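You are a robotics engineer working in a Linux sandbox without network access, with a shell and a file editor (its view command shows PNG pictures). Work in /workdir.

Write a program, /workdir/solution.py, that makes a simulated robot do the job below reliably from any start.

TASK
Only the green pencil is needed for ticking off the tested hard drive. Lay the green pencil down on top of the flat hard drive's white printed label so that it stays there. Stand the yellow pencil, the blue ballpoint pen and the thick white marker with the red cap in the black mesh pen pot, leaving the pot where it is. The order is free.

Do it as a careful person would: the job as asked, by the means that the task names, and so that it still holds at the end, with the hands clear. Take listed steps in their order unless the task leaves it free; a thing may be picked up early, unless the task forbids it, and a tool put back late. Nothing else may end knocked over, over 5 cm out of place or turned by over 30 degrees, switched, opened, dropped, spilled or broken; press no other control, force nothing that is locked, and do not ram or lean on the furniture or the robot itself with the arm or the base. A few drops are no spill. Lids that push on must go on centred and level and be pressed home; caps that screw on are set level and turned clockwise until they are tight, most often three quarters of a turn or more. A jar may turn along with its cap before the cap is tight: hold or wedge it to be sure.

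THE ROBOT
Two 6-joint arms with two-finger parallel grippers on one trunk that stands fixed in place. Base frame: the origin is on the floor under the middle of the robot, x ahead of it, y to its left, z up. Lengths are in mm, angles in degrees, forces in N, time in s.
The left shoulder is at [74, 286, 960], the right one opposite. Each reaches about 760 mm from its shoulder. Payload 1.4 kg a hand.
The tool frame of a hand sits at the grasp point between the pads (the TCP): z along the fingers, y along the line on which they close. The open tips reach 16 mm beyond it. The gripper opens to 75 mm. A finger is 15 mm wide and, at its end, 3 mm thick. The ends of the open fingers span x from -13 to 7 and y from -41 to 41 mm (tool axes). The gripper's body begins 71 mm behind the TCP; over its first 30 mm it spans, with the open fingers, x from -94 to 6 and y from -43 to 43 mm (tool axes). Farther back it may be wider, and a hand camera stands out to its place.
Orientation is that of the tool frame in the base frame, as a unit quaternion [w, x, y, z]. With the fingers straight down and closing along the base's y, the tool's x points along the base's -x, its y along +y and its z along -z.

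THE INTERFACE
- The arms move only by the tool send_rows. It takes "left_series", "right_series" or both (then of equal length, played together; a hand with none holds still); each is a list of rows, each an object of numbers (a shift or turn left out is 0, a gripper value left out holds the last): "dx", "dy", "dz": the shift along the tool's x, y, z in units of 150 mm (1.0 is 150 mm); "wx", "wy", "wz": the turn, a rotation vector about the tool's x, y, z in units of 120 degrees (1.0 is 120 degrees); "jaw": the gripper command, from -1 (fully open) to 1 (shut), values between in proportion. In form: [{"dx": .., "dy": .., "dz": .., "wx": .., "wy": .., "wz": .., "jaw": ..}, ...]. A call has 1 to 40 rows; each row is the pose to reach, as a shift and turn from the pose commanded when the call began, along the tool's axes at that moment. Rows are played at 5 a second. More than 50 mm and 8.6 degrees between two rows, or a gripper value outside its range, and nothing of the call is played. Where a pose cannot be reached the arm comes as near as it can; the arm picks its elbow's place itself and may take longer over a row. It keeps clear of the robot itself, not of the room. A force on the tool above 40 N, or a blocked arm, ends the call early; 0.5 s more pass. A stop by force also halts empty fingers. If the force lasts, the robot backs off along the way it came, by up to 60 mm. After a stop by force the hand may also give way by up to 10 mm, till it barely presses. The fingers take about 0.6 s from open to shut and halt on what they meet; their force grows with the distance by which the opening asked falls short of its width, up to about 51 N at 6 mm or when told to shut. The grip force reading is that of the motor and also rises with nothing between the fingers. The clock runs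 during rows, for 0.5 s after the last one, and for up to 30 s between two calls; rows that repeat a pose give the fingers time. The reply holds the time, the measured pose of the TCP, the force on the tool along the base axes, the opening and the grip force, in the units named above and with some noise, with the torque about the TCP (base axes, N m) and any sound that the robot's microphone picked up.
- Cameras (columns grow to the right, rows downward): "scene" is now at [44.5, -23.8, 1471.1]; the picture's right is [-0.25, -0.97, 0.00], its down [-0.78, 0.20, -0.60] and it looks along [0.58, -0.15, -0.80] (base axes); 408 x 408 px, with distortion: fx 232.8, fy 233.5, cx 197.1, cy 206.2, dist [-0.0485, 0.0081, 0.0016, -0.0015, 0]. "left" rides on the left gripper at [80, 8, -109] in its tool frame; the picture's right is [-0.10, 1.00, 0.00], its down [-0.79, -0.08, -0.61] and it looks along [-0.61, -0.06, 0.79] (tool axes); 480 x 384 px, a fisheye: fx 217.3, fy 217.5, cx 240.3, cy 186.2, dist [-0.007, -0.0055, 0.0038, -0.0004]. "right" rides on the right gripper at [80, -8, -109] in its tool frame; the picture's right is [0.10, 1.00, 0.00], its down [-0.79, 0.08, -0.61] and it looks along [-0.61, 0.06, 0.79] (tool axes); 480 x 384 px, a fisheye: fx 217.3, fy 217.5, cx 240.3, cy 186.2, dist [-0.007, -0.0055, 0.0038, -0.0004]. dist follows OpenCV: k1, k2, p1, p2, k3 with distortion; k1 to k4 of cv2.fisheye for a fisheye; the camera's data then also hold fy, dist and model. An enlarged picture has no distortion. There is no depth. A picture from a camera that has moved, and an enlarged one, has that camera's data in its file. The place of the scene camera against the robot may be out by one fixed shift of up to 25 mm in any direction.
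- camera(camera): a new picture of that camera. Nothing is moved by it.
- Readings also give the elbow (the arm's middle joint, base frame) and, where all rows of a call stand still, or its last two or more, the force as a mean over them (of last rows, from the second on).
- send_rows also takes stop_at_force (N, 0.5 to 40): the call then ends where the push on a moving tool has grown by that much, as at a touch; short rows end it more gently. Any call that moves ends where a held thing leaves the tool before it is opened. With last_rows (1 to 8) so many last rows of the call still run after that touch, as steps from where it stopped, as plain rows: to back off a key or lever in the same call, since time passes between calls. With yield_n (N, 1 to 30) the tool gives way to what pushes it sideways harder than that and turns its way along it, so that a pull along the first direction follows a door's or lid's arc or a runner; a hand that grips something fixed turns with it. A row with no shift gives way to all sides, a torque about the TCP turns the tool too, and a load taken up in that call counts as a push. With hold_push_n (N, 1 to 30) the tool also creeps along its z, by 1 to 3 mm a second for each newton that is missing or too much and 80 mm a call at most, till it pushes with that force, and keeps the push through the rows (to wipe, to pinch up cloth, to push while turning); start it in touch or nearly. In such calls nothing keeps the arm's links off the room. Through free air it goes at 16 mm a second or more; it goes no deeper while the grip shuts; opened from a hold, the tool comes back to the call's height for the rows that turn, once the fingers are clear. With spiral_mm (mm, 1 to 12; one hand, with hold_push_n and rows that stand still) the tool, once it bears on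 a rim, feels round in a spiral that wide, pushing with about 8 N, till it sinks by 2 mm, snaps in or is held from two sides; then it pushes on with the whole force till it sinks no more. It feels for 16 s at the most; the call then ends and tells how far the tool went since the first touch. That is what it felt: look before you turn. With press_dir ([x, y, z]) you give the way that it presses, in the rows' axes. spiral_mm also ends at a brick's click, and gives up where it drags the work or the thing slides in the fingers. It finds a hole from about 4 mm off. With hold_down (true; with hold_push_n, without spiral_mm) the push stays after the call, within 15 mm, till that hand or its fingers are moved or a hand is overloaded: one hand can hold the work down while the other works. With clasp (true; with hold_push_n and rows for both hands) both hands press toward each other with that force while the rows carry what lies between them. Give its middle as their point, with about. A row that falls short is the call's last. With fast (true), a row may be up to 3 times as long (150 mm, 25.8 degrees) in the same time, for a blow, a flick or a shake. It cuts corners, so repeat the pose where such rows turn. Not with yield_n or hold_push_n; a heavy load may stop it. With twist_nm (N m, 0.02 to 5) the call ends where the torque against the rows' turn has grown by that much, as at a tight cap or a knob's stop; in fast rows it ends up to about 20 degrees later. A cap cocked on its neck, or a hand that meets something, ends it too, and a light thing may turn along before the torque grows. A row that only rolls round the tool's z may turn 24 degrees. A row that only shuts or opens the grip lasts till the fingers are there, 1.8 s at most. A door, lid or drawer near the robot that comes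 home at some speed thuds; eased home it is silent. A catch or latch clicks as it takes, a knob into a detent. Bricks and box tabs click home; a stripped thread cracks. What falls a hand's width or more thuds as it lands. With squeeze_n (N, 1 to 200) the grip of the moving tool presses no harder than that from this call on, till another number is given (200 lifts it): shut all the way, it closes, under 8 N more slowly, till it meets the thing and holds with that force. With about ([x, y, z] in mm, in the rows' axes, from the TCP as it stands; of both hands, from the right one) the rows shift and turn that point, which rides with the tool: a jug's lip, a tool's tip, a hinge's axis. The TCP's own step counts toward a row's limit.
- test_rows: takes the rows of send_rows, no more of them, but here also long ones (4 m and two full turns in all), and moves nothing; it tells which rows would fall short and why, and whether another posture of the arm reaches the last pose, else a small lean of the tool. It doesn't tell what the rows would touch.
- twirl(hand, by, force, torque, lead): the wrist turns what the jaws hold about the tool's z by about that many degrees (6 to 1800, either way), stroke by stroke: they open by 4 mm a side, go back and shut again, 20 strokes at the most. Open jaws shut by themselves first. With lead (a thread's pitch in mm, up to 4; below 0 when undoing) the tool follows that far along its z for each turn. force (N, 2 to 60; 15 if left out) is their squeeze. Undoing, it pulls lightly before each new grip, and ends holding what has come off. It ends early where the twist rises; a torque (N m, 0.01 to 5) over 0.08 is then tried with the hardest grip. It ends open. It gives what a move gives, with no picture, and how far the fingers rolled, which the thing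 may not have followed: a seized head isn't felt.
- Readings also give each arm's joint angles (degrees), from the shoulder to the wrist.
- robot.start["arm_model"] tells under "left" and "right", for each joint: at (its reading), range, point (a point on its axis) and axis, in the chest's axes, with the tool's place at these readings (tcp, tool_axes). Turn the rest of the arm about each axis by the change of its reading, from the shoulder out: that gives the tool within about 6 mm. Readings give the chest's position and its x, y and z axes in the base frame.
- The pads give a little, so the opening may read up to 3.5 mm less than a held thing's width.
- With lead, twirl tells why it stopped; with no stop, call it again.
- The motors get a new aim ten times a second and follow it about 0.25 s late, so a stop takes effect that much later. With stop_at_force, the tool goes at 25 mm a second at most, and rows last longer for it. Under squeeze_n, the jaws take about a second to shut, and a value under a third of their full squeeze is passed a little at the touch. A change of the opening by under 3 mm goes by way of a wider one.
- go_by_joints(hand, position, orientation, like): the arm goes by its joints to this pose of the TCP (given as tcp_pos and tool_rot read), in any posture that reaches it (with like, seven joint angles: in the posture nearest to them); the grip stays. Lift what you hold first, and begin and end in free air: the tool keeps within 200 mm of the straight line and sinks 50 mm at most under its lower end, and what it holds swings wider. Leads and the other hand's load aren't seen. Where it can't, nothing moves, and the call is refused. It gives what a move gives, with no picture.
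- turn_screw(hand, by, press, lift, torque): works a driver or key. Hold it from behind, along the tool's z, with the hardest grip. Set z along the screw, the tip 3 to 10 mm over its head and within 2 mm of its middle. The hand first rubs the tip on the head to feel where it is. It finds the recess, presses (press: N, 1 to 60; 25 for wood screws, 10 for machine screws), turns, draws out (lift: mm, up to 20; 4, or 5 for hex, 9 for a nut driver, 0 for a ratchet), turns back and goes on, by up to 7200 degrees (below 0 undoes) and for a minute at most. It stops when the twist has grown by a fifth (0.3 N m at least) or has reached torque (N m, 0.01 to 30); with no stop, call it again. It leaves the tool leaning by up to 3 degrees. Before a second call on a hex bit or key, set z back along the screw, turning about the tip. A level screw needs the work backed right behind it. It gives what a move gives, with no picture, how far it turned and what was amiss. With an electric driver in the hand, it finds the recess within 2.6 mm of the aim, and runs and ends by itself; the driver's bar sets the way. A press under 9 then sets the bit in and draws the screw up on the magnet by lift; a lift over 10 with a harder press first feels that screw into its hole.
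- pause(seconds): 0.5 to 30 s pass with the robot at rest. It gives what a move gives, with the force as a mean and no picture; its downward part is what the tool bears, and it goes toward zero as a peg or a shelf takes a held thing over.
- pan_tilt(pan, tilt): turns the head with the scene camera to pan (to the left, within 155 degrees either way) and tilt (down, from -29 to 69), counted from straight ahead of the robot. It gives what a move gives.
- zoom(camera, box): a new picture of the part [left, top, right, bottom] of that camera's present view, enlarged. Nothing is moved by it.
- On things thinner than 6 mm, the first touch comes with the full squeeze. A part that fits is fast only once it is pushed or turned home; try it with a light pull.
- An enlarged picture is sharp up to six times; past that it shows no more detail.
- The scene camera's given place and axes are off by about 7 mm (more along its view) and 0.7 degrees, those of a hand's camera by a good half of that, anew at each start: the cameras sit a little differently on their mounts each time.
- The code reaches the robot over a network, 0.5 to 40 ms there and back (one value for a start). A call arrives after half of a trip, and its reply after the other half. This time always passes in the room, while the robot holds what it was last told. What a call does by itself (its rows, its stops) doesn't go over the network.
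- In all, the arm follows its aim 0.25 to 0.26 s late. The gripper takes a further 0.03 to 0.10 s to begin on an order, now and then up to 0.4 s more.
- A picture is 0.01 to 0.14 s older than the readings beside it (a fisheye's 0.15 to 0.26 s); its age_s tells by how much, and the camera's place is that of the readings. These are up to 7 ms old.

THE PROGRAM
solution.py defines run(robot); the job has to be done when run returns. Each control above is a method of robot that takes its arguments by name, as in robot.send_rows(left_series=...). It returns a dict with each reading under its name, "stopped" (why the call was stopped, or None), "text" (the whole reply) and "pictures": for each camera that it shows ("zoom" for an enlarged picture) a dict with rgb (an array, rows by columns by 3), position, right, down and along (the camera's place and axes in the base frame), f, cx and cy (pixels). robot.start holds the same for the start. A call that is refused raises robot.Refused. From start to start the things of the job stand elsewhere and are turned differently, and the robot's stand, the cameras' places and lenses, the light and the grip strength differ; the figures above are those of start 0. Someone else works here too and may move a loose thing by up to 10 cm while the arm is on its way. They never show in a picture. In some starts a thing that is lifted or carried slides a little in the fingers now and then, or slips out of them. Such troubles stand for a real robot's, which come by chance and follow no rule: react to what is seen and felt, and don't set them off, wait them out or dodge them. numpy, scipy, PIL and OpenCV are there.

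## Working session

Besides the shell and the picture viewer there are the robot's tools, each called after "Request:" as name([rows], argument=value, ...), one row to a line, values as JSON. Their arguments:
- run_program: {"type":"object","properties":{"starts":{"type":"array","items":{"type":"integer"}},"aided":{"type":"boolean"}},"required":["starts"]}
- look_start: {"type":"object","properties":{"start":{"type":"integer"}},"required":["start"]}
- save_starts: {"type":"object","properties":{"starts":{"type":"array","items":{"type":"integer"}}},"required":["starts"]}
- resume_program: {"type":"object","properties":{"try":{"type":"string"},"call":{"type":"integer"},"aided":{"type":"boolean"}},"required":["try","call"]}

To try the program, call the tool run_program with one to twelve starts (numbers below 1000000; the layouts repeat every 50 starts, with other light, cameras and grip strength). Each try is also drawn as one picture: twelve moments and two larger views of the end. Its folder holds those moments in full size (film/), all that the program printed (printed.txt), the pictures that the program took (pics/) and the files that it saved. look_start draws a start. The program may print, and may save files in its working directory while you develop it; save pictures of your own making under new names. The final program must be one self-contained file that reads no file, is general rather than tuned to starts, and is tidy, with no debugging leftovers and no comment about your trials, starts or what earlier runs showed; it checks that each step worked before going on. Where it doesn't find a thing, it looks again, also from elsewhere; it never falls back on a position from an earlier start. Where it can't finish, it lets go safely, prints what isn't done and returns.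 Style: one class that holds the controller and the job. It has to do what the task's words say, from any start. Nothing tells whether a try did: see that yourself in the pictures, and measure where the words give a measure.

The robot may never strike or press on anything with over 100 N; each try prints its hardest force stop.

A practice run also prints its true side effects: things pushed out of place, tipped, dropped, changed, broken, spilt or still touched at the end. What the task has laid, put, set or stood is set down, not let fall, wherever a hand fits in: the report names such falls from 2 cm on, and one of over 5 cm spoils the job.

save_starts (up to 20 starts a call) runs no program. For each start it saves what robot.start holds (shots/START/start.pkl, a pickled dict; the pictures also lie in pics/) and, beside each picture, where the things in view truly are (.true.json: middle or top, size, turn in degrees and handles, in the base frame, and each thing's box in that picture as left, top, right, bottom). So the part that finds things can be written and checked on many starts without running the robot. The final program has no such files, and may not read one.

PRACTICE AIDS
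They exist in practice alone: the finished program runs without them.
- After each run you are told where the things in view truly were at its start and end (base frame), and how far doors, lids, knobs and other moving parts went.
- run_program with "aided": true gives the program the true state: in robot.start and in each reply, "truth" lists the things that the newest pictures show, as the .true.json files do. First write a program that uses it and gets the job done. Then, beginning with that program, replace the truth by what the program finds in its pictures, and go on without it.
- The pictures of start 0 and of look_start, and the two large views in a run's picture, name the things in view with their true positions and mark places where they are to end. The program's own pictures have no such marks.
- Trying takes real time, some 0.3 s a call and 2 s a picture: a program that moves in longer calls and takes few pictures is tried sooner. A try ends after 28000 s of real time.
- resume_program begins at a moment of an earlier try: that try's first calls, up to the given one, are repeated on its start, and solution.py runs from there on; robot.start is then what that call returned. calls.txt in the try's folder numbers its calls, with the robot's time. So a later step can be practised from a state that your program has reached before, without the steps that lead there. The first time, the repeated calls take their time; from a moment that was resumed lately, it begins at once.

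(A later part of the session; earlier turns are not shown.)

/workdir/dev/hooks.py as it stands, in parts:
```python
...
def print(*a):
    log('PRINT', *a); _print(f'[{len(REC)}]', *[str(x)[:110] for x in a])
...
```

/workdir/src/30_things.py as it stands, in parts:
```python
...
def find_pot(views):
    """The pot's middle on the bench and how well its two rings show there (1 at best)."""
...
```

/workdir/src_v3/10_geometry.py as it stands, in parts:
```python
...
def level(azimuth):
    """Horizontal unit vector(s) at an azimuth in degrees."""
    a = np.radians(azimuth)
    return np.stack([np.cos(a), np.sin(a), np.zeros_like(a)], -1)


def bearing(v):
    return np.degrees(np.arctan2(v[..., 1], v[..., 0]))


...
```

```bash
cd /workdir && sed -n 331,700p src/50_job.py
```

```text
        """Enlarged views of points at the pot from different sides: the scene camera's, unless an arm hides them, and
        at least two of the free hands. Views that do not show the pot in its place are left out."""
        views = []
        if sum(screened(self.scene["position"], points, *self.present_body(hand)) for hand in OTHER) < 0.3:
            views += aimed_at_pot(self.scene_view(zoom_box(self.scene, points)), self.pot)
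        wanted = len(views) + 2
        for hand in (self.free_hands() * 5)[:5]:
            view = self.watch(hand, points, [view["position"] for view in views], other_poses)
            if view is not None:
                views += aimed_at_pot(self.on_map(hand, self.hand_view(hand, zoom_box(view, points))), self.pot)
            if len(views) >= wanted and parallax(views, self.pot) > 0.55:
                break
        if len(views) < 2:
            raise RuntimeError("the pot does not show where it was")
        return views

    def free_hands(self):
        return [hand for hand in OTHER if self.held[hand] is None]

    def check_pot(self):
        """Finds which pens stand in the pot, and how. The black one hardly shows among the others: it is kept."""
        views = self.pot_views(self.pot_space(175))
        kinds = [kind for kind in FOR_THE_POT if kind in self.standing or kind in self.missing()
                 or kind in self.lying and self.from_pot(kind, self.lying[kind]) < 2 * POT_OUTSIDE]
        for kind in ["red", *kinds]:
            before = self.standing.pop(kind, None)
            pen = find_standing_pen(views, kind, self.pot, self.standing)
            if before and pen_score(views, kind, before["centre"], before["direction"]) > pen["score"] - 0.1:
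                pen = dict(before, score=pen["score"])
            if pen["score"] > (0.25 if before else 0.33):
                self.standing[kind] = pen
                self.lying.pop(kind, None)
        if "black" not in self.standing:
            self.standing["black"] = find_leaning_pen(views, "black", self.pot, self.standing)
        self.pot_checked = True

    def search(self):
        """Seeks what is missing on the map and then with the hands' cameras, which see behind things."""
        self.note_things(self.map)
        for hand, y in product(self.free_hands(), (380, 200, 20)):
            if self.missing():
                middle = np.array([self.edge[0] + 170, y * np.sign(ARM_BASE[hand][1]), BENCH_Z])
                self.park(OTHER[hand])
                view = self.watch(hand, middle + 80 * level(np.arange(0, 360, 90)), [self.scene["position"]])
                if view is not None:
                    self.pot_seen = self.pot_seen or self.note_pot([view])
                    self.note_things(view)

    # ------------------------------------------------------------ planning

    def landing_costs(self, grip, centres, directions, rolls):
        """For each pose of a lying pen and each roll about it: the tool's pose and the cost of reaching it."""
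        directions, rolls = np.broadcast_arrays(directions[:, None], np.array(rolls, float)[:, None])
        tcp, axes = holding_poses(grip, centres[:, None], directions, turn((directions * rolls).reshape(-1, 3)).reshape(
            *rolls.shape, 3) @ -UP)
        cost = np.maximum(self.reach_cost(grip["hand"], tcp, axes), self.reach_cost(grip["hand"], tcp + 75 * UP, axes))
        return tcp, axes, cost + (rolls[..., 0] / (3.5 + PENS[grip["kind"]]["radius"])) ** 2

    def best_landing(self, grip, centres, directions, extra, rolls, obstacles):
        """The best of the ways to have the gripped pen lie at one of the poses: (cost, tool pose)."""
        tcp, axes, cost = self.landing_costs(grip, centres, directions, rolls)
        cost = cost + np.reshape(extra, (-1, 1))
        best = np.unravel_index(np.argsort(cost, axis=None)[:min(40, max(np.isfinite(cost).sum(), 1))], cost.shape)
        tcp, axes, cost = tcp[best], axes[best], cost[best]
        balls = hand_balls(2 * PENS[grip["kind"]]["radius"] + 16)
        gaps = [self.clearance(grip["hand"], tcp + rise * UP, axes, balls, obstacles, True) for rise in (0, 35, 70)]
        cost = cost + 8 * shortfall(np.min(gaps, 0), 16, 0)
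        i = cost.argmin()
        return cost[i], (tcp[i], axes[i])

    def best_pick(self, grip, obstacles):
        pen = self.lying[grip["kind"]]
        return self.best_landing(grip, pen["centre"][None], pen["direction"][None], grip["cost"],
                                 (0, -4, 4, -8, 8, -12, 12, -16, 16), obstacles)

    def slots_for(self, kind):
        """Ways for the pen to stand in the pot: centres, ways up and costs."""
        others = []
        for other, pen in self.standing.items():
            line = on_plane(pen["centre"], pen["direction"], POT_FLOOR + SLOT_LEVELS * (POT_RIM - POT_FLOOR))
            others.append(((line - self.pot)[:, :2], PENS[other]["radius"] + BERTH.get(other, 0) / 2))
        to_come = [other for other in FOR_THE_POT if other != kind and other not in self.standing]
        foot, top, cost = pot_slots([kind, *to_come], others, -unit(self.pot[:2]), 160)
        return *standing_pose(kind, self.pot, foot, top), cost - cost.min()

    def best_insertion(self, grip, slots, obstacles, seen=None):
        """The best way to lower the gripped pen into the pot: (cost, tool pose, the height to hover over it). A hand
        whose pen has been seen had better stay as it is; one whose pen did not show leaves the scene camera's way."""
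        hand = grip["hand"]
        centres, ups, slot_cost = slots
        slot, azimuth = combinations(np.argsort(slot_cost)[:80], np.arange(-130, 131, 6))
        slot = slot.astype(int)
        tcp, axes = holding_poses(grip, centres[slot], -grip["end"] * ups[slot], level(azimuth))
        rise = max([POT_RIM + 48, *(pen_axis(*item)[:, 2].max() for item in self.standing.items())]) + 18 - POT_FLOOR
        cost = slot_cost[slot] + np.maximum(self.reach_cost(hand, tcp, axes),
                                            self.reach_cost(hand, tcp + (rise + 25) * UP, axes))
        in_the_way = (level(azimuth) @ level(bearing(self.pot - self.scene["position"]))).clip(0) ** 12
        cost += in_the_way * (12 if seen is False else 1)
        if seen:
            here = self.pose(hand)
            cost += np.linalg.norm(rotvec(axes @ here[1].T), axis=1) / 10
            cost += np.linalg.norm((tcp - here[0])[:, :2], axis=1) / 15
        best = np.argsort(cost)[:min(1100, max(np.isfinite(cost).sum(), 1))]
        balls = hand_balls(2 * PENS[grip["kind"]]["radius"] + 6)
        gaps = [self.clearance(hand, tcp[best] + k * UP, axes[best], balls, obstacles) for k in (-4, 20)]
        cost = cost[best] + 14 * shortfall(np.min(gaps, 0), 10, -3)
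        i = best[cost.argmin()]
        return cost.min(), (tcp[i], axes[i]), rise

    def label_spots(self, hand):
        """Ways for the pencil to lie across the label's middle: centres, directions and costs."""
        headings = self.label["heading"] + np.arange(0, 360, 7.5)
        centres = np.tile(self.label["centre"] + PENS["green"]["radius"] * UP, (len(headings), 1))
        ends = centres[:, None] + level(headings)[:, None] * np.array([-86, -74, -62, 62, 74, 86])[:, None]
        gap = distance_to(self.obstacles(hand, ("green", "drive")), ends + 6 * UP).min(-1)
        aslant = np.sin(np.radians(headings - self.label["heading"])) ** 2
        return centres, level(headings), 6 * shortfall(gap, 16, 4) + aslant

    def free_spots(self, hand, kind):
        """Ways for a pen to lie on bare bench: centres, directions and costs."""
        x, y, heading = combinations(np.arange(30, 200, 30), np.arange(-420, 421, 35), np.arange(0, 360, 20))
        centres = np.stack([x + self.edge[0] + self.edge[1] * y, y, np.full(len(x), BENCH_Z + PENS[kind]["radius"])], 1)
        line = centres[:, None] + level(heading)[:, None] * np.linspace(-0.5, 0.5, 9)[:, None] * PENS[kind]["length"]
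        inside = (line[..., 0] - self.edge[0] - self.edge[1] * line[..., 1]).min(-1)
        cost = 4 * shortfall(distance_to(self.obstacles(hand, [kind]), line).min(-1), 70, 22)
        cost += 3 * shortfall(inside, 50, 8)
        free = np.isfinite(cost)
        return centres[free], level(heading[free]), cost[free]

    def plan(self, kind):
        """The grip for the pen; if no good one does the job from where it lies, with spots to lay it on first."""
        pen = PENS[kind]
        middle = [(pen["length"] / 2, 1), (pen["length"] / 2, -1)]
        obstacles = {hand: self.obstacles(hand, [kind]) for hand in OTHER}
        if kind == "green":
            spots = {hand: self.label_spots(hand) for hand in OTHER}
            choices = list(grips(kind, middle))
        else:
            spots = self.slots_for(kind)
            choices = list(grips(kind, zip(pen["grips"], (1, -1))))

        @cache
        def onward(i):
            grip, hand = choices[i], choices[i]["hand"]
            if kind == "green":
                return self.best_landing(grip, *spots[hand], LAYING_ROLLS, self.obstacles(hand, (kind, "drive")))[0]
            return self.best_insertion(grip, spots, obstacles[hand])[0] + 2 * ((kind, grip["end"]) == ("blue", -1))

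        def pick_cost(grip):
            return self.best_pick(grip, obstacles[grip["hand"]])[0] + self.grips_tried[kind, grip["hand"], grip["end"]]

        picks = [pick_cost(grip) for grip in choices]
        cost, i = min((pick + (onward(i) if np.isfinite(pick) else 0), i) for i, pick in enumerate(picks))
        options = [(cost, choices[i], None)]
        effort = 4 * self.tries[kind] - 1.5
        if cost > effort + 0.5:
            centres, directions, extra = self.free_spots("left", kind)
            extra += np.linalg.norm(centres - self.lying[kind]["centre"], axis=1) / 400
            extra += np.min([self.landing_costs(grip, centres, directions, [0])[2][:, 0] + grip["cost"] + onward(i)
                             for i, grip in enumerate(choices)], 0)
            for grip in grips(kind, product(pen["length"] * np.array([0.2, 0.5, 0.8]), (1, -1))):
                cost = pick_cost(grip)
                if np.isfinite(cost):
                    cost += self.best_landing(grip, centres, directions, extra, (0, -6, 6), obstacles[grip["hand"]])[0]
                    options.append((cost + effort, grip, (centres, directions, extra)))
        cost, grip, spots = min(options, key=lambda option: option[0])
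        if not np.isfinite(cost):
            raise RuntimeError(f"no way to reach the {pen['name']}")
        return dict(grip, spots=spots, tries=0)

    # ------------------------------------------------------------ handling

    def check_hold(self, hand):
        if self.opening(hand) < 2:
            raise RuntimeError(f"the {hand} hand has lost the pen")

    def pick(self, grip):
        hand, kind = grip["hand"], grip["kind"]
        name, thickness = PENS[kind]["name"], 2 * PENS[kind]["radius"]
        obstacles = self.obstacles(hand, [kind])
        tcp, axes = self.best_pick(grip, obstacles)[1]
        self.travel(hand, [(tcp + 75 * UP, axes)], FULL_OPENING)
        self.come_down(hand, (tcp, axes), [50])
        view, pen = self.look(hand) or self.look_from_higher(hand), self.lying[kind]
        seen = settle_lying_pen(view, kind, pen["centre"], bearing(pen["direction"]))
        astray = np.linalg.norm(pen_axis(kind, seen) - pen_axis(kind, pen), axis=1).max()
        if seen["score"] < 0.4 or astray > 18:
            raise RuntimeError(f"the {name} is not where it was")
        pen = self.lying[kind] = seen if astray > 7 else pen
        cost, goal = self.best_pick(grip, obstacles)
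        if not np.isfinite(cost):
            raise RuntimeError(f"the {name} is out of this grip's reach")
        self.set_opening(hand, thickness + 16)
        self.touch_down(hand, goal, [36, 22, 9])
        self.set_opening(hand, 0)
        if not -4.5 < self.opening(hand) - thickness < 5:
            self.set_opening(hand, thickness + 16)
            raise RuntimeError(f"the {hand} hand has missed the {name}")
        slip = (goal[0] - self.pose(hand)[0]) @ pen["direction"]
        self.held[hand] = dict(grip, centre=grip["centre"] + slip * grip["direction"])
        del self.lying[kind]
        self.shift(hand, 85 * UP)
        self.check_hold(hand)

    def let_go(self, hand, slack, rise):
        self.check_hold(hand)
        self.set_opening(hand, 2 * (PENS[self.held[hand]["kind"]]["radius"] + slack))
        self.held[hand] = None
        self.shift(hand, rise * UP)

    def lay(self, hand, spots, onto_label=False):
        """Lays the held pen on the best of the spots."""
        grip = self.held[hand]
        cost, goal = self.best_landing(grip, *spots, LAYING_ROLLS, self.obstacles(hand, ["drive"] * onto_label))
        if not np.isfinite(cost):
            raise RuntimeError(f"no place to lay the {PENS[grip['kind']]['name']}")
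        self.travel(hand, [(goal[0] + 75 * UP, goal[1])])
        self.come_down(hand, goal, [50])
        view = self.look(hand) or self.look_from_higher(hand)
        if onto_label and not shows_label(view, self.label):
            raise RuntimeError("the label is not where it was")
        self.touch_down(hand, goal, [36, 24, 12])
        self.let_go(hand, 4, 85)

    def held_pen(self, hand):
        grip, (tcp, axes) = self.held[hand], self.pose(hand)
        return dict(centre=tcp + axes @ grip["centre"], direction=axes @ grip["direction"])

    def check_held_pen(self, hand, goal):
        """Corrects the hand's place and the pen's place in it by what the other cameras show, if they show it."""
        grip, (tcp, axes), pen = self.held[hand], self.pose(hand), self.held_pen(hand)
        points = np.concatenate([self.pot_space(0)[::6], pen_axis(grip["kind"], pen, 9)])
        views = self.pot_views(points, [goal])
        self.check_hold(hand)
        point = tcp + axes @ grip["point"]
        pen = find_held_pen(views, grip["kind"], pen, point, axes)
        if pen is None:
            return False
        off = pen["centre"] + (grip["point"] - grip["centre"]) @ grip["direction"] * pen["direction"] - point
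        slid = np.clip(off @ pen["direction"] / 3, -5, 5) * pen["direction"]
        self.error[hand] = self.error[hand][0] + off - slid, self.error[hand][1]
        grip.update(centre=axes.T @ (pen["centre"] - tcp - off + slid), direction=axes.T @ pen["direction"])
        return True

    def insert(self, hand):
        """Stands the held pen in the pot, once the other hand has seen it close over its place there."""
        grip, seen = self.held[hand], None
        kind, slots = grip["kind"], self.slots_for(grip["kind"])
        for _ in range(5):
            cost, goal, rise = self.best_insertion(grip, slots, self.obstacles(hand), seen)
            if not np.isfinite(cost):
                break
            tcp, axes = self.pose(hand)
            aside, turned = np.linalg.norm((goal[0] - tcp)[:2]), np.linalg.norm(rotvec(goal[1] @ axes.T))
            if seen and aside < 20 and turned < 9:
                self.come_down(hand, goal, [rise + 14, rise])
                self.lower_into_pot(hand, goal, rise)
                return
            self.travel(hand, [(goal[0] + (rise + 25) * UP, goal[1])])
            self.come_down(hand, goal, [rise + 10 * (seen is None)])
            seen = self.check_held_pen(hand, goal)
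        raise RuntimeError(f"no way to stand the {PENS[kind]['name']} in the pot")

    def lower_into_pot(self, hand, goal, rise):
        kind, self.pot_checked = self.held[hand]["kind"], False
        self.touch_down(hand, goal, np.linspace(rise - 14, 11, 9))
        if self.pose(hand)[0][2] - goal[0][2] > 12:
            raise RuntimeError(f"the {PENS[kind]['name']} does not go down to the pot's floor")
        room = self.clearance(hand, *self.pose(hand), hand_balls(2 * PENS[kind]["radius"]), self.obstacles(hand))
        self.standing[kind] = self.held_pen(hand)
        self.let_go(hand, np.clip(room - 8, 3, 8), 90)

    # ------------------------------------------------------------ the job

    def undone(self):
        kinds = [kind for kind in FOR_THE_POT if kind not in self.standing]
        pencil = self.lying.get("green")
        if not (pencil and self.label) or (np.abs(on_label(self.label, pencil["centre"])) > LABEL_SIZE / 2 - 12).any():
            kinds.append("green")
        return kinds

    def take_stock(self):
        """Finds out where everything is now."""
        self.survey()
        if self.pot_seen and (not self.pot_checked or set(self.missing()) & set(FOR_THE_POT)):
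            self.check_pot()
        self.search()
        if self.pot_seen and not self.pot_checked:
            self.check_pot()
        for hand in OTHER:
            self.park(hand)

    def place_missing(self, kind):
        return ("label" if kind == "green" else "pot") in self.missing()

    def deliver(self, hand):
        """Takes the held pen to its place, or lays it on the bench to be gripped anew."""
        grip = self.held[hand]
        kind, grip["tries"] = grip["kind"], grip["tries"] + 1
        if grip["tries"] > 2 or self.place_missing(kind):
            self.lay(hand, self.free_spots(hand, kind))
        elif grip["spots"] is not None:
            self.lay(hand, grip["spots"])
        elif kind == "green":
            self.lay(hand, self.label_spots(hand), onto_label=True)
        else:
            self.insert(hand)

    def step(self):
        """Does the next thing; False if there is nothing left to try."""
        self.take_stock()
        if not any(self.held.values()):
            kinds = [kind for kind in self.undone() if self.tries[kind] < 6]
            if not kinds:
                return False
            kind = min(kinds, key=lambda kind: self.tries[kind] // 3)
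            if kind in self.missing() or self.place_missing(kind):
                self.tries[kind] += 3
                raise RuntimeError("not in sight: " + ", ".join(self.missing()))
            self.tries[kind] += 1
            grip = self.plan(kind)
            self.grips_tried[kind, grip["hand"], grip["end"]] += 1
            self.pick(grip)
        self.deliver(next(hand for hand in OTHER if self.held[hand]))
        return True

    def recover(self):
        """Takes the hands straight up, and sets their commands to where they are."""
        for hand in OTHER:
            if self.held[hand] is not None:
                self.set_opening(hand, 0)
                if self.opening(hand) < 2:
                    self.held[hand], self.pot_checked = None, False
            tcp = self.pose(hand)[0]
            over_pot = self.pot is not None and np.linalg.norm((tcp - self.pot)[:2]) < 2 * POT_OUTSIDE
            self.shift(hand, max((1090 if over_pot else 860) - tcp[2], 0) * UP)
            self.aim[hand] = self.reading(hand)
            self.now = self.robot.go_by_joints(hand=hand, position=self.now[hand + "_tcp_pos"],
                                               orientation=self.now[hand + "_tool_rot"],
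                                               like=self.now[hand + "_joint angles"])

    def work(self):
        troubles = (RuntimeError, self.robot.Refused)
        for _ in range(24):
            try:
                if not self.step():
                    break
            except troubles as trouble:
                print("Trying again:", trouble)
                with suppress(*troubles):
                    self.recover()
        for hand in OTHER:
            with suppress(*troubles):
                if self.held[hand] is not None:
                    self.lay(hand, self.free_spots(hand, self.held[hand]["kind"]))
                self.park(hand)
        print("Not done: " + ", ".join(PENS[kind]["name"] for kind in self.undone()) if self.undone() else "Done.")


def run(robot):
    PenTidier(robot).work()
```

```bash
cd /workdir && cat dev/hooks.py dev/mk.sh; cat /tmp/ed.py; ls dev dev/sets runs | head -150
```

```text
# ---- development hooks (not part of the final program)
import pickle, time, traceback
np.set_printoptions(precision=1, suppress=True, linewidth=200)
LOG = []; REC = []; CNT = [0]
def log(*a): LOG.append(f'[{len(REC)}] ' + ' '.join(str(x) for x in a))
class Recorder:
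    def __init__(s, robot): s._r = robot; s.start = robot.start; s.Refused = robot.Refused; s.truth = robot.start.get('truth', [])
    def __getattr__(s, n):
        def f(**kw):
            r = getattr(s._r, n)(**kw); REC.append((n, kw, r)); s.truth = r.get('truth', s.truth)
            if r.get('stopped'): log('STOP', r['stopped'][:200])
            for l in r.get('text', '').split('\n'):
                if 'sound' in l or 'heard' in l: log('SOUND', l[:150])
            return r
        return f
def near_truth(j, name, p):
    T = [t for t in j.robot.truth if t['name'] == name and 'centre' in t]
    return min(T, key=lambda t: np.linalg.norm(np.array(t['centre']) - p)) if T else None
NAME = dict(marker='marker pen', blue='pen', red='pen', black='pen', yellow='pencil', green='pencil')
def rel_err(j, kind, pen):
    pot = near_truth(j, 'pen pot', j.pot)
    if pot is None: return ''
    off = np.array(pot['centre']) - j.pot - 49 * UP; t = near_truth(j, NAME[kind], pen['centre'] + off)
    return '' if t is None else f"err {(pen['centre'] + off - t['centre']).round().astype(int)}"
def draw(j, views, pens, tag):
    ims = []
    for v in views:
        im = (255 * (v['rgb'].clip(0, 255) / 255.) ** .7).astype(np.uint8)[:, :, ::-1].copy()
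        for k, p in pens.items():
            for q in project(v, pen_axis(k, p, 12)): cv2.circle(im, tuple(np.clip(q, -999, 999).astype(int).tolist()), 1, (255, 0, 255), -1)
        if j.pot is not None:
            for r, z in POT_RINGS:
                for q in project(v, j.pot * [1, 1, 0] + z * UP + r * level(np.arange(0, 360, 20.))): cv2.circle(im, tuple(np.clip(q, -999, 999).astype(int).tolist()), 1, (0, 255, 255), -1)
        ims.append(cv2.resize(im, (int(im.shape[1] * 408 / im.shape[0]), 408)))
    CNT[0] += 1; cv2.imwrite(f'dbg_{len(REC):03d}_{tag}.jpg', np.hstack(ims))
def safe(f):
    def g(*a, **k):
        try: f(*a, **k)
        except Exception: log('HOOK', traceback.format_exc()[-200:])
    return g
def hook(name, after):
    after = safe(after)
    f = getattr(PenTidier, name)
    def g(s, *a, **k):
        t0 = time.process_time(); r = f(s, *a, **k); after(s, r, time.process_time() - t0, *a, **k); return r
    setattr(PenTidier, name, g)
def fhook(name, after):
    after = safe(after)
    f = globals()[name]
    def g(*a, **k):
        r = f(*a, **k); after(r, *a, **k); return r
    globals()[name] = g
PREV = {}
def h_look(s, r, dt, hand):
    if r is None: log('LOOK FAILED', hand, s.pose(hand)[0]); return
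    e = np.r_[s.error[hand][0], rotvec(s.error[hand][1])]; log('  look', hand, e, 'd', e - PREV.get(hand, e)); PREV[hand] = e
    r['hidden'] = 1
    if s.pose(hand)[0][2] < 900: draw(s, [r], s.lying, 'look')
hook('look', h_look)
hook('watch', lambda s, r, dt, hand, *a: r is None and log('WATCH FAILED', hand))
hook('survey', lambda s, r, dt: log('survey', f'lift {s.scene_lift:.0f} pot', s.pot, 'label', s.label and round(s.label['score'], 2), {k: round(float(p['score']), 2) for k, p in s.lying.items()}, f'{dt:.0f}s'))
hook('measure_mount', lambda s, r, dt, hand: log('mount', hand, s.mount[hand]))
hook('plan', lambda s, r, dt, kind: log('PLAN', kind, r['hand'], r['end'], 'pitch', np.degrees(np.arcsin(r['direction'][2] * r['end'])).round(), 'restage' if r['spots'] else '', f'{dt:.0f}s'))
def h_touch(s, r, dt, hand, goal, hs):
    log('touch', s.pose(hand)[0] - goal[0], rotvec(s.pose(hand)[1] @ goal[1].T), 'F', s.now[hand + '_force'], f'lag {s.reading(hand)[0][2] - s.aim[hand][0][2]:.1f}')
    if s.held[hand] and s.pose(hand)[0][2] > 850:
        k = s.held[hand]['kind']; p = s.held_pen(hand); log('  release', k, slot(s, p), rel_err(s, k, p))
def slot(s, p):
    a, b = (on_plane(p['centre'], p['direction'], z) - s.pot for z in (POT_FLOOR, POT_RIM))
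    return f"{np.linalg.norm(a[:2]):.0f}@{bearing(a):.0f}>{np.linalg.norm(b[:2]):.0f}@{bearing(b):.0f} {np.degrees(np.arccos(abs(p['direction'][2]))):.0f}deg"
hook('touch_down', h_touch)
hook('set_opening', lambda s, r, dt, hand, o: o == 0 and log('grip', s.opening(hand), s.now[hand + '_grip_force']))
VIEWS = []
hook('pot_views', lambda s, r, dt, *a: VIEWS.__setitem__(slice(None), r))
def h_pens(s, r, dt):
    log('standing', '; '.join(f"{k} {p['score']:.2f} {slot(s, p)} {rel_err(s, k, p)}" for k, p in s.standing.items()))
    draw(s, VIEWS, s.standing, 'pot')
hook('check_pot', h_pens)
J = []
def h_held(r, views, kind, pen, *a):
    if r is None: log('HELD NOT SEEN', kind, len(views)); draw(J[0], views, {kind: pen}, 'unseen'); return
    log('held', kind, f"{r['score']:.2f}", [round(float(pen_score([v], kind, r['centre'], r['direction'])), 2) for v in views], 'shift', r['centre'] - pen['centre'], f"{np.degrees(np.arccos(min(1, r['direction'] @ pen['direction']))):.1f}deg", rel_err(J[0], kind, r)); draw(J[0], views, {kind: r}, 'held')
fhook('find_held_pen', h_held)
fhook('aimed_at_pot', lambda r, view, pot: r or log('VIEW REJECTED', view['position'], find_pot([view])[0] - pot))
_settle = settle_lying_pen
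def h_settle(r, view, kind, centre, heading):
    if 'hidden' in view: log('  seen', kind, f"{r['score']:.2f}", r['centre'] - centre, f"{bearing(r['direction']) - heading:.1f}")
fhook('settle_lying_pen', h_settle)
fhook('settle_label', lambda r, view, centre, heading: 'hidden' in view and log('  seen label', f"{r['score']:.2f}", r['centre'] - centre, sample(colours(view)['white'], project(view, drive_points(r, DRIVE_TOP))).mean().round(2)))
def h_ins(s, r, dt, grip, slots, obstacles, seen=None):
    if s.held[grip['hand']] is not None:
        gap = s.clearance(grip['hand'], *r[1], hand_balls(2 * PENS[grip['kind']]['radius'] + 6), obstacles)
        log('  insertion', f'cost {r[0]:.1f} gap {gap:.0f} az {bearing(r[1][1][:, 2]):.0f} tilt {np.degrees(np.arccos(-r[1][1][2, 2])):.0f} rise {r[2]:.0f}')
hook('best_insertion', h_ins)
_print = print
def print(*a):
    log('PRINT', *a); _print(f'[{len(REC)}]', *[str(x)[:110] for x in a])
def run(robot):
    j = PenTidier(Recorder(robot)); J.append(j)
    try: j.work()
    except Exception:
        log(traceback.format_exc()); _print(traceback.format_exc()[-400:])
    open('log.txt', 'w').write('\n'.join(LOG) + '\n')
    pickle.dump((robot.start, REC), open('rec.pkl', 'wb'))
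#!/bin/sh
cd /workdir
if [ "$1" = final ]; then cat src/*.py > solution.py; else cat src/*.py dev/hooks.py > solution.py; fi
python3 -m py_compile solution.py && wc -l solution.py
def sub(f,a,b):
    s=open(f).read(); assert s.count(a)==1,(f,a,s.count(a)); open(f,'w').write(s.replace(a,b))
def repl(f,start,end,new):
    s=open(f).read(); assert s.count(start)==1,(start,s.count(start)); a=s.index(start); b=s.index(end,a+1) if end else len(s); open(f,'w').write(s[:a]+new+s[b:])
H,GE,P,T,G,J=('/workdir/src/'+n for n in('00_head.py','10_geometry.py','20_pictures.py','30_things.py','40_grips.py','50_job.py'))
dev:
base.py
camerr.py
cat.py
exp1.py
exp2.py
exp3.py
geo.py
grip.py
heldset.pkl
hooks.py
kin.py
layouts.py
lib.py
maps
maps_of.py
mk.sh
mk_heldset.py
mk_potset.py
mk_viewset.py
mont.py
ortho_t.py
potset.pkl
reg_t.py
releases.py
replay.py
sets
show_pot.py
show_pot2.py
show_tv.py
survey.pkl
t_black.py
t_black2.py
t_black3.py
t_clutter.py
t_dbg.py
t_held.py
t_ik.py
t_label.py
t_pens.py
t_plan.py
t_plot.py
t_rings.py
t_strips.py
t_tips.py
t_tips2.py
t_watch.py
touches.py
trace.py

dev/sets:
014_start1.pkl
014_start12.pkl
014_start13.pkl
014_start3.pkl
014_start4.pkl
014_start5.pkl
014_start50.pkl
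014_start6.pkl
014_start68.pkl
014_start8.pkl
014_start9.pkl

runs:
002_start1
004_start0
005_start11
005_start4
006_start11
006_start4
007_start1
007_start14
007_start15
007_start19
007_start2
007_start24
007_start27
007_start28
007_start5
007_start8
008_start0
009_start8
010_start1
010_start21
010_start3
010_start8
011_start0
011_start11
011_start18
011_start2
011_start24
011_start5
012_start5
013_start0
013_start11
013_start14
013_start18
013_start2
013_start23
013_start24
013_start7
014_start1
014_start10
014_start12
014_start13
014_start3
014_start4
014_start5
014_start50
014_start6
014_start68
014_start8
014_start9
```

```bash
cd /workdir && cat dev/mk_viewset.py dev/lib.py dev/t_plan.py
```

```text
# all close_views of runs (held checks and pot checks) and the state at each plan -> dev/sets/RUN.pkl
import pickle,sys,os,copy,numpy as np
os.makedirs('/workdir/dev/sets',exist_ok=True)
for run in sys.argv[1:]:
    out=[]
    g={}; src=open(f'/workdir/runs/{run}/solution.py').read().split('# ---- development hooks')[0]; exec(compile(src,'sol','exec'),g)
    start,REC=pickle.load(open(f'/workdir/runs/{run}/rec.pkl','rb'))
    class Stop(BaseException): pass
    class R:
        Refused=KeyError; i=0
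        def __getattr__(s,name):
            def f(**kw):
                if s.i>=len(REC) or REC[s.i][0]!=name: raise Stop()
                s.i+=1; return REC[s.i-1][2]
            return f
    r=R(); r.start=start; j=g['PenTidier'](r); f0=g['find_held_pen']; cv=j.pot_views; pl=j.plan
    def state(): return copy.deepcopy({k:v for k,v in j.__dict__.items() if k not in('robot','map','bench',"pot_views",'plan','scene','now')})|dict(now={k:v for k,v in j.now.items() if k!='pictures'},scene=dict(position=j.scene['position']),map=1)
    def c(points,*a):
        views=cv(points,*a); truth=[t for k in range(r.i-8,r.i) for t in REC[k][2].get('truth',[])]
        out.append(dict(what='pot',run=run,i=r.i,views=[{k:v for k,v in w.items() if k!='colours'} for w in views],pot=j.pot,truth=truth,state=state())); return views
    def f(views,kind,pen,grip,axes):
        res=f0(views,kind,pen,grip,axes); out[-1].update(what='held',kind=kind,pen=dict(pen),grip=grip,axes=axes,res=res); return res
    def p(kind):
        out.append(dict(what='plan',run=run,i=r.i,kind=kind,state=state())); return pl(kind)
    g['find_held_pen']=f; g['print']=lambda *a:None; j.pot_views=c; j.plan=p
    try: j.work()
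    except Stop: pass
    print(run,r.i,len(REC),len(out),flush=True)
    pickle.dump(out,open(f'/workdir/dev/sets/{run}.pkl','wb'))
import glob,pickle,sys,time,os
for f in sorted(glob.glob('/workdir/src/*.py')): exec(compile(open(f).read(),f,'exec'))
np.set_printoptions(precision=1,suppress=True,linewidth=200)
STARTS=[1,2,5,8,14,15,19,24,27,28]
def rd(r,h):
    w,x,y,z=r[h+'_tool_rot']; return np.array(r[h+'_tcp_pos']),Rotation.from_quat([x,y,z,w]).as_matrix()
def truths(k):
    T={}
    for r in k.values():
        for t in r.get('truth',[]):
            if 'centre' in t: T[(t['name'],tuple(t['centre']))]=t
    T=list(T.values()); o={}
    pc=sorted([t for t in T if t['name']=='pencil'],key=lambda t:t['centre'][1]); o['green'],o['yellow']=pc[0],pc[-1]
    for t in T:
        if t['name']=='pen' and t['centre'][2]<800:o['blue']=t
        if t['name']=='pen' and t['tilt']==83:o['red']=t
        if t['name']=='pen' and t['tilt']==91:o['black']=t
        if t['name']=='marker pen':o['marker']=t
        if t['name']=='pen pot':o['pot']=t
        if t['name']=='hard drive':o['drive']=t
    return o
gam=lambda i,g=0.6:(255*(np.clip(i,0,255)/255.)**g).astype(np.uint8)[:,:,::-1].copy()
exec(open('dev/lib.py').read())
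def make(s):
    r=pickle.load(open(f'shots/{s}/start.pkl','rb'))
    import json
    T=truths({i:dict(truth=(lambda j: j if isinstance(j,list) else j.get('things',j.get('truth')))(json.load(open(f)))) for i,f in enumerate(glob.glob(f'shots/{s}/pics/*.true.json'))})
    class R: start=r
    j=PenTidier(R()); j.now=dict(r)
    for h,sg in(('left',1),('right',-1)):
        x,y,z,w=Rotation.from_matrix(tool_axes(np.array(15*sg),np.array(100))).as_quat(); j.now[h+'_tcp_pos']=[470,450*sg,1170]; j.now[h+'_tool_rot']=[w,x,y,z]; j.aim[h]=j.reading(h)
    j.scene=dict(position=np.array([45,0,1470.])); j.map=1
    j.pot=np.array(T['pot']['centre'])*[1,1,0]+760*UP
    j.lying={k:dict(centre=np.array(T[k]['centre']),direction=level(np.array(T[k]['yaw']))) for k in('marker','blue','yellow','green')}
    for k in('red','black'):
        c=np.array(T[k]['centre']); j.standing[k]=dict(centre=c,direction=-unit(UP+0.12*unit((c-j.pot)*[1,1,0])))
    j.label=dict(centre=np.array(T['drive']['centre'])*[1,1,0]+DRIVE_TOP*UP,heading=T['drive']['yaw'])
    e=min(p['centre'][0] for p in j.lying.values()); j.edge=(340+50*((e-360)//50 if e<460 else 2),0.)
    return j
if __name__=='__main__':
  for s in map(int,sys.argv[1:]):
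    j=make(s); o=[]; t0=time.time()
    for kind in('blue','marker','yellow','green'):
        txt=kind[0]+':'
        for it in range(3):
            try: j.tries[kind]+=1; g=j.plan(kind); spots=g['spots']
            except RuntimeError as e: txt+=' FAIL'; break
            h=g['hand']; ob=j.obstacles(h,[kind]); pc,pp=j.best_pick(g,ob); al=np.degrees(np.arcsin(g['direction'][2]*g['end']))
            txt+=f" {h[0]}{g['end']:+d} a{al:.0f} p{pc:.1f}"
            if spots is not None:
                c,pose=j.best_landing(g,*spots,LAYING_ROLLS,ob); j.lying[kind]=dict(centre=pose[0]+pose[1]@g['centre'],direction=pose[1]@g['direction']); txt+=' >>'; continue
            if kind=='green': txt+=f" l{j.best_landing(g,*j.label_spots(h),LAYING_ROLLS,j.obstacles(h,[kind,'drive']))[0]:.1f}"; break
            c,(p,R),rise=j.best_insertion(g,j.slots_for(kind),ob); up=-g['end']*R@g['direction']; gap=j.clearance(h,p,R,hand_balls(2*PENS[kind]['radius']+6),ob)
            txt+=f" i{c:.1f} gap{gap:.0f} az{bearing(R[:,2]):.0f}"
            sg=distance_to([(cKDTree(pen_axis(k,q,1)),PENS[k]['radius']) for k,q in j.standing.items()],pen_axis(kind,dict(centre=p+R@g['centre'],direction=up))[2:]).min()-PENS[kind]['radius']; txt+=f" s{sg:.0f} l{np.degrees(np.arccos(up[2])):.0f}"
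            cen=p+R@g['centre']; foot=cen-up*PENS[kind]['length']/2; out=unit(up*[1,1,0]); top=j.pot+98*UP+out*(37-PENS[kind]['radius']); u=unit(top-foot) if kind!='marker' else UP
            j.standing[kind]=dict(centre=foot+u*PENS[kind]['length']/2,direction=u); del j.lying[kind]; break
        o.append(txt)
    print(s,' | '.join(o),round(time.time()-t0),flush=True)
```

```bash
cd /workdir && cat > dev/t_views.py <<'EOF'
exec(open('dev/lib.py').read())
rows=[]
for f in sorted(glob.glob('dev/sets/*.pkl')):
    for e in pickle.load(open(f,'rb')):
        if e['what']=='plan': continue
        for v in e['views']:
            if v['position'][2]>1400: continue
            seen,score=find_pot([v]); v.pop('colours',None); pot=e['pot']
            h=bearing(pot-v['position']); b,a=level(h+np.array([0,90]))@(seen-pot)
            d=np.linalg.norm((pot-v['position'])[:2]); z=v['position'][2]-760
            tilt=np.degrees(np.arccos(-v['axes'][2,2]))
            rows.append((d,z,tilt,b,a,score,v['position'][0]))
rows=np.array(rows); np.save('/tmp/vrows.npy',rows); print(len(rows))
r=rows[:,0]/rows[:,1]
for lo,hi in((0,.7),(.7,.9),(.9,1.1),(1.1,1.3),(1.3,1.6),(1.6,3)):
    m=(r>=lo)&(r<hi)
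    if m.any(): print(lo,hi,m.sum(),'beyond',rows[m,3].mean().round(1),rows[m,3].std().round(1),'aside',rows[m,4].std().round(1),'bad',((abs(rows[m,4])>4)|(rows[m,3]>7)|(rows[m,3]<-5)).sum())
print(rows[(abs(rows[:,4])>3)|(rows[:,3]>6)|(rows[:,3]<-4)])
EOF
timeout 550 python dev/t_views.py
```

```text
166
0.7 0.9 15 beyond -0.5 3.3 aside 1.6 bad 2
0.9 1.1 51 beyond 1.1 1.4 aside 1.0 bad 1
1.1 1.3 42 beyond 1.3 2.8 aside 1.4 bad 4
1.3 1.6 24 beyond 8.5 30.1 aside 1.7 bad 3
1.6 3 34 beyond 2.5 7.8 aside 3.3 bad 1
[[273.  233.9  67.3   7.1   1.2   0.7 494.6]
 [406.  234.1  88.1   6.3  -0.4   0.7 403.1]
 [229.6 229.9  68.3  -5.6  -1.3   0.5 483.5]
 [403.  360.8  75.9  11.1   1.7   0.4 236.5]
 [411.9 232.1  86.    6.8  -0.9   0.7 390.7]
 [213.2 243.5  66.2  -7.1   2.    0.4 482.2]
 [274.8 225.6  81.9  -9.4  -3.5   0.5 534. ]
 [208.2 270.3  59.2  -9.4   4.7   0.6 449.9]
 [421.1 274.4  86.5 -15.4   1.9   0.6 329.2]
 [409.5 232.2  86.7 -41.6 -17.9   0.3 496. ]
 [408.  232.4  88.1   7.    1.8   0.6 515.3]
 [364.6 314.6  76.3  -5.3   4.6   0.6 504.7]
 [396.1 273.3  87.    8.4  -0.9   0.7 463.5]
 [359.3 245.   84.3 151.6  -6.7   0.4 256.9]]
```

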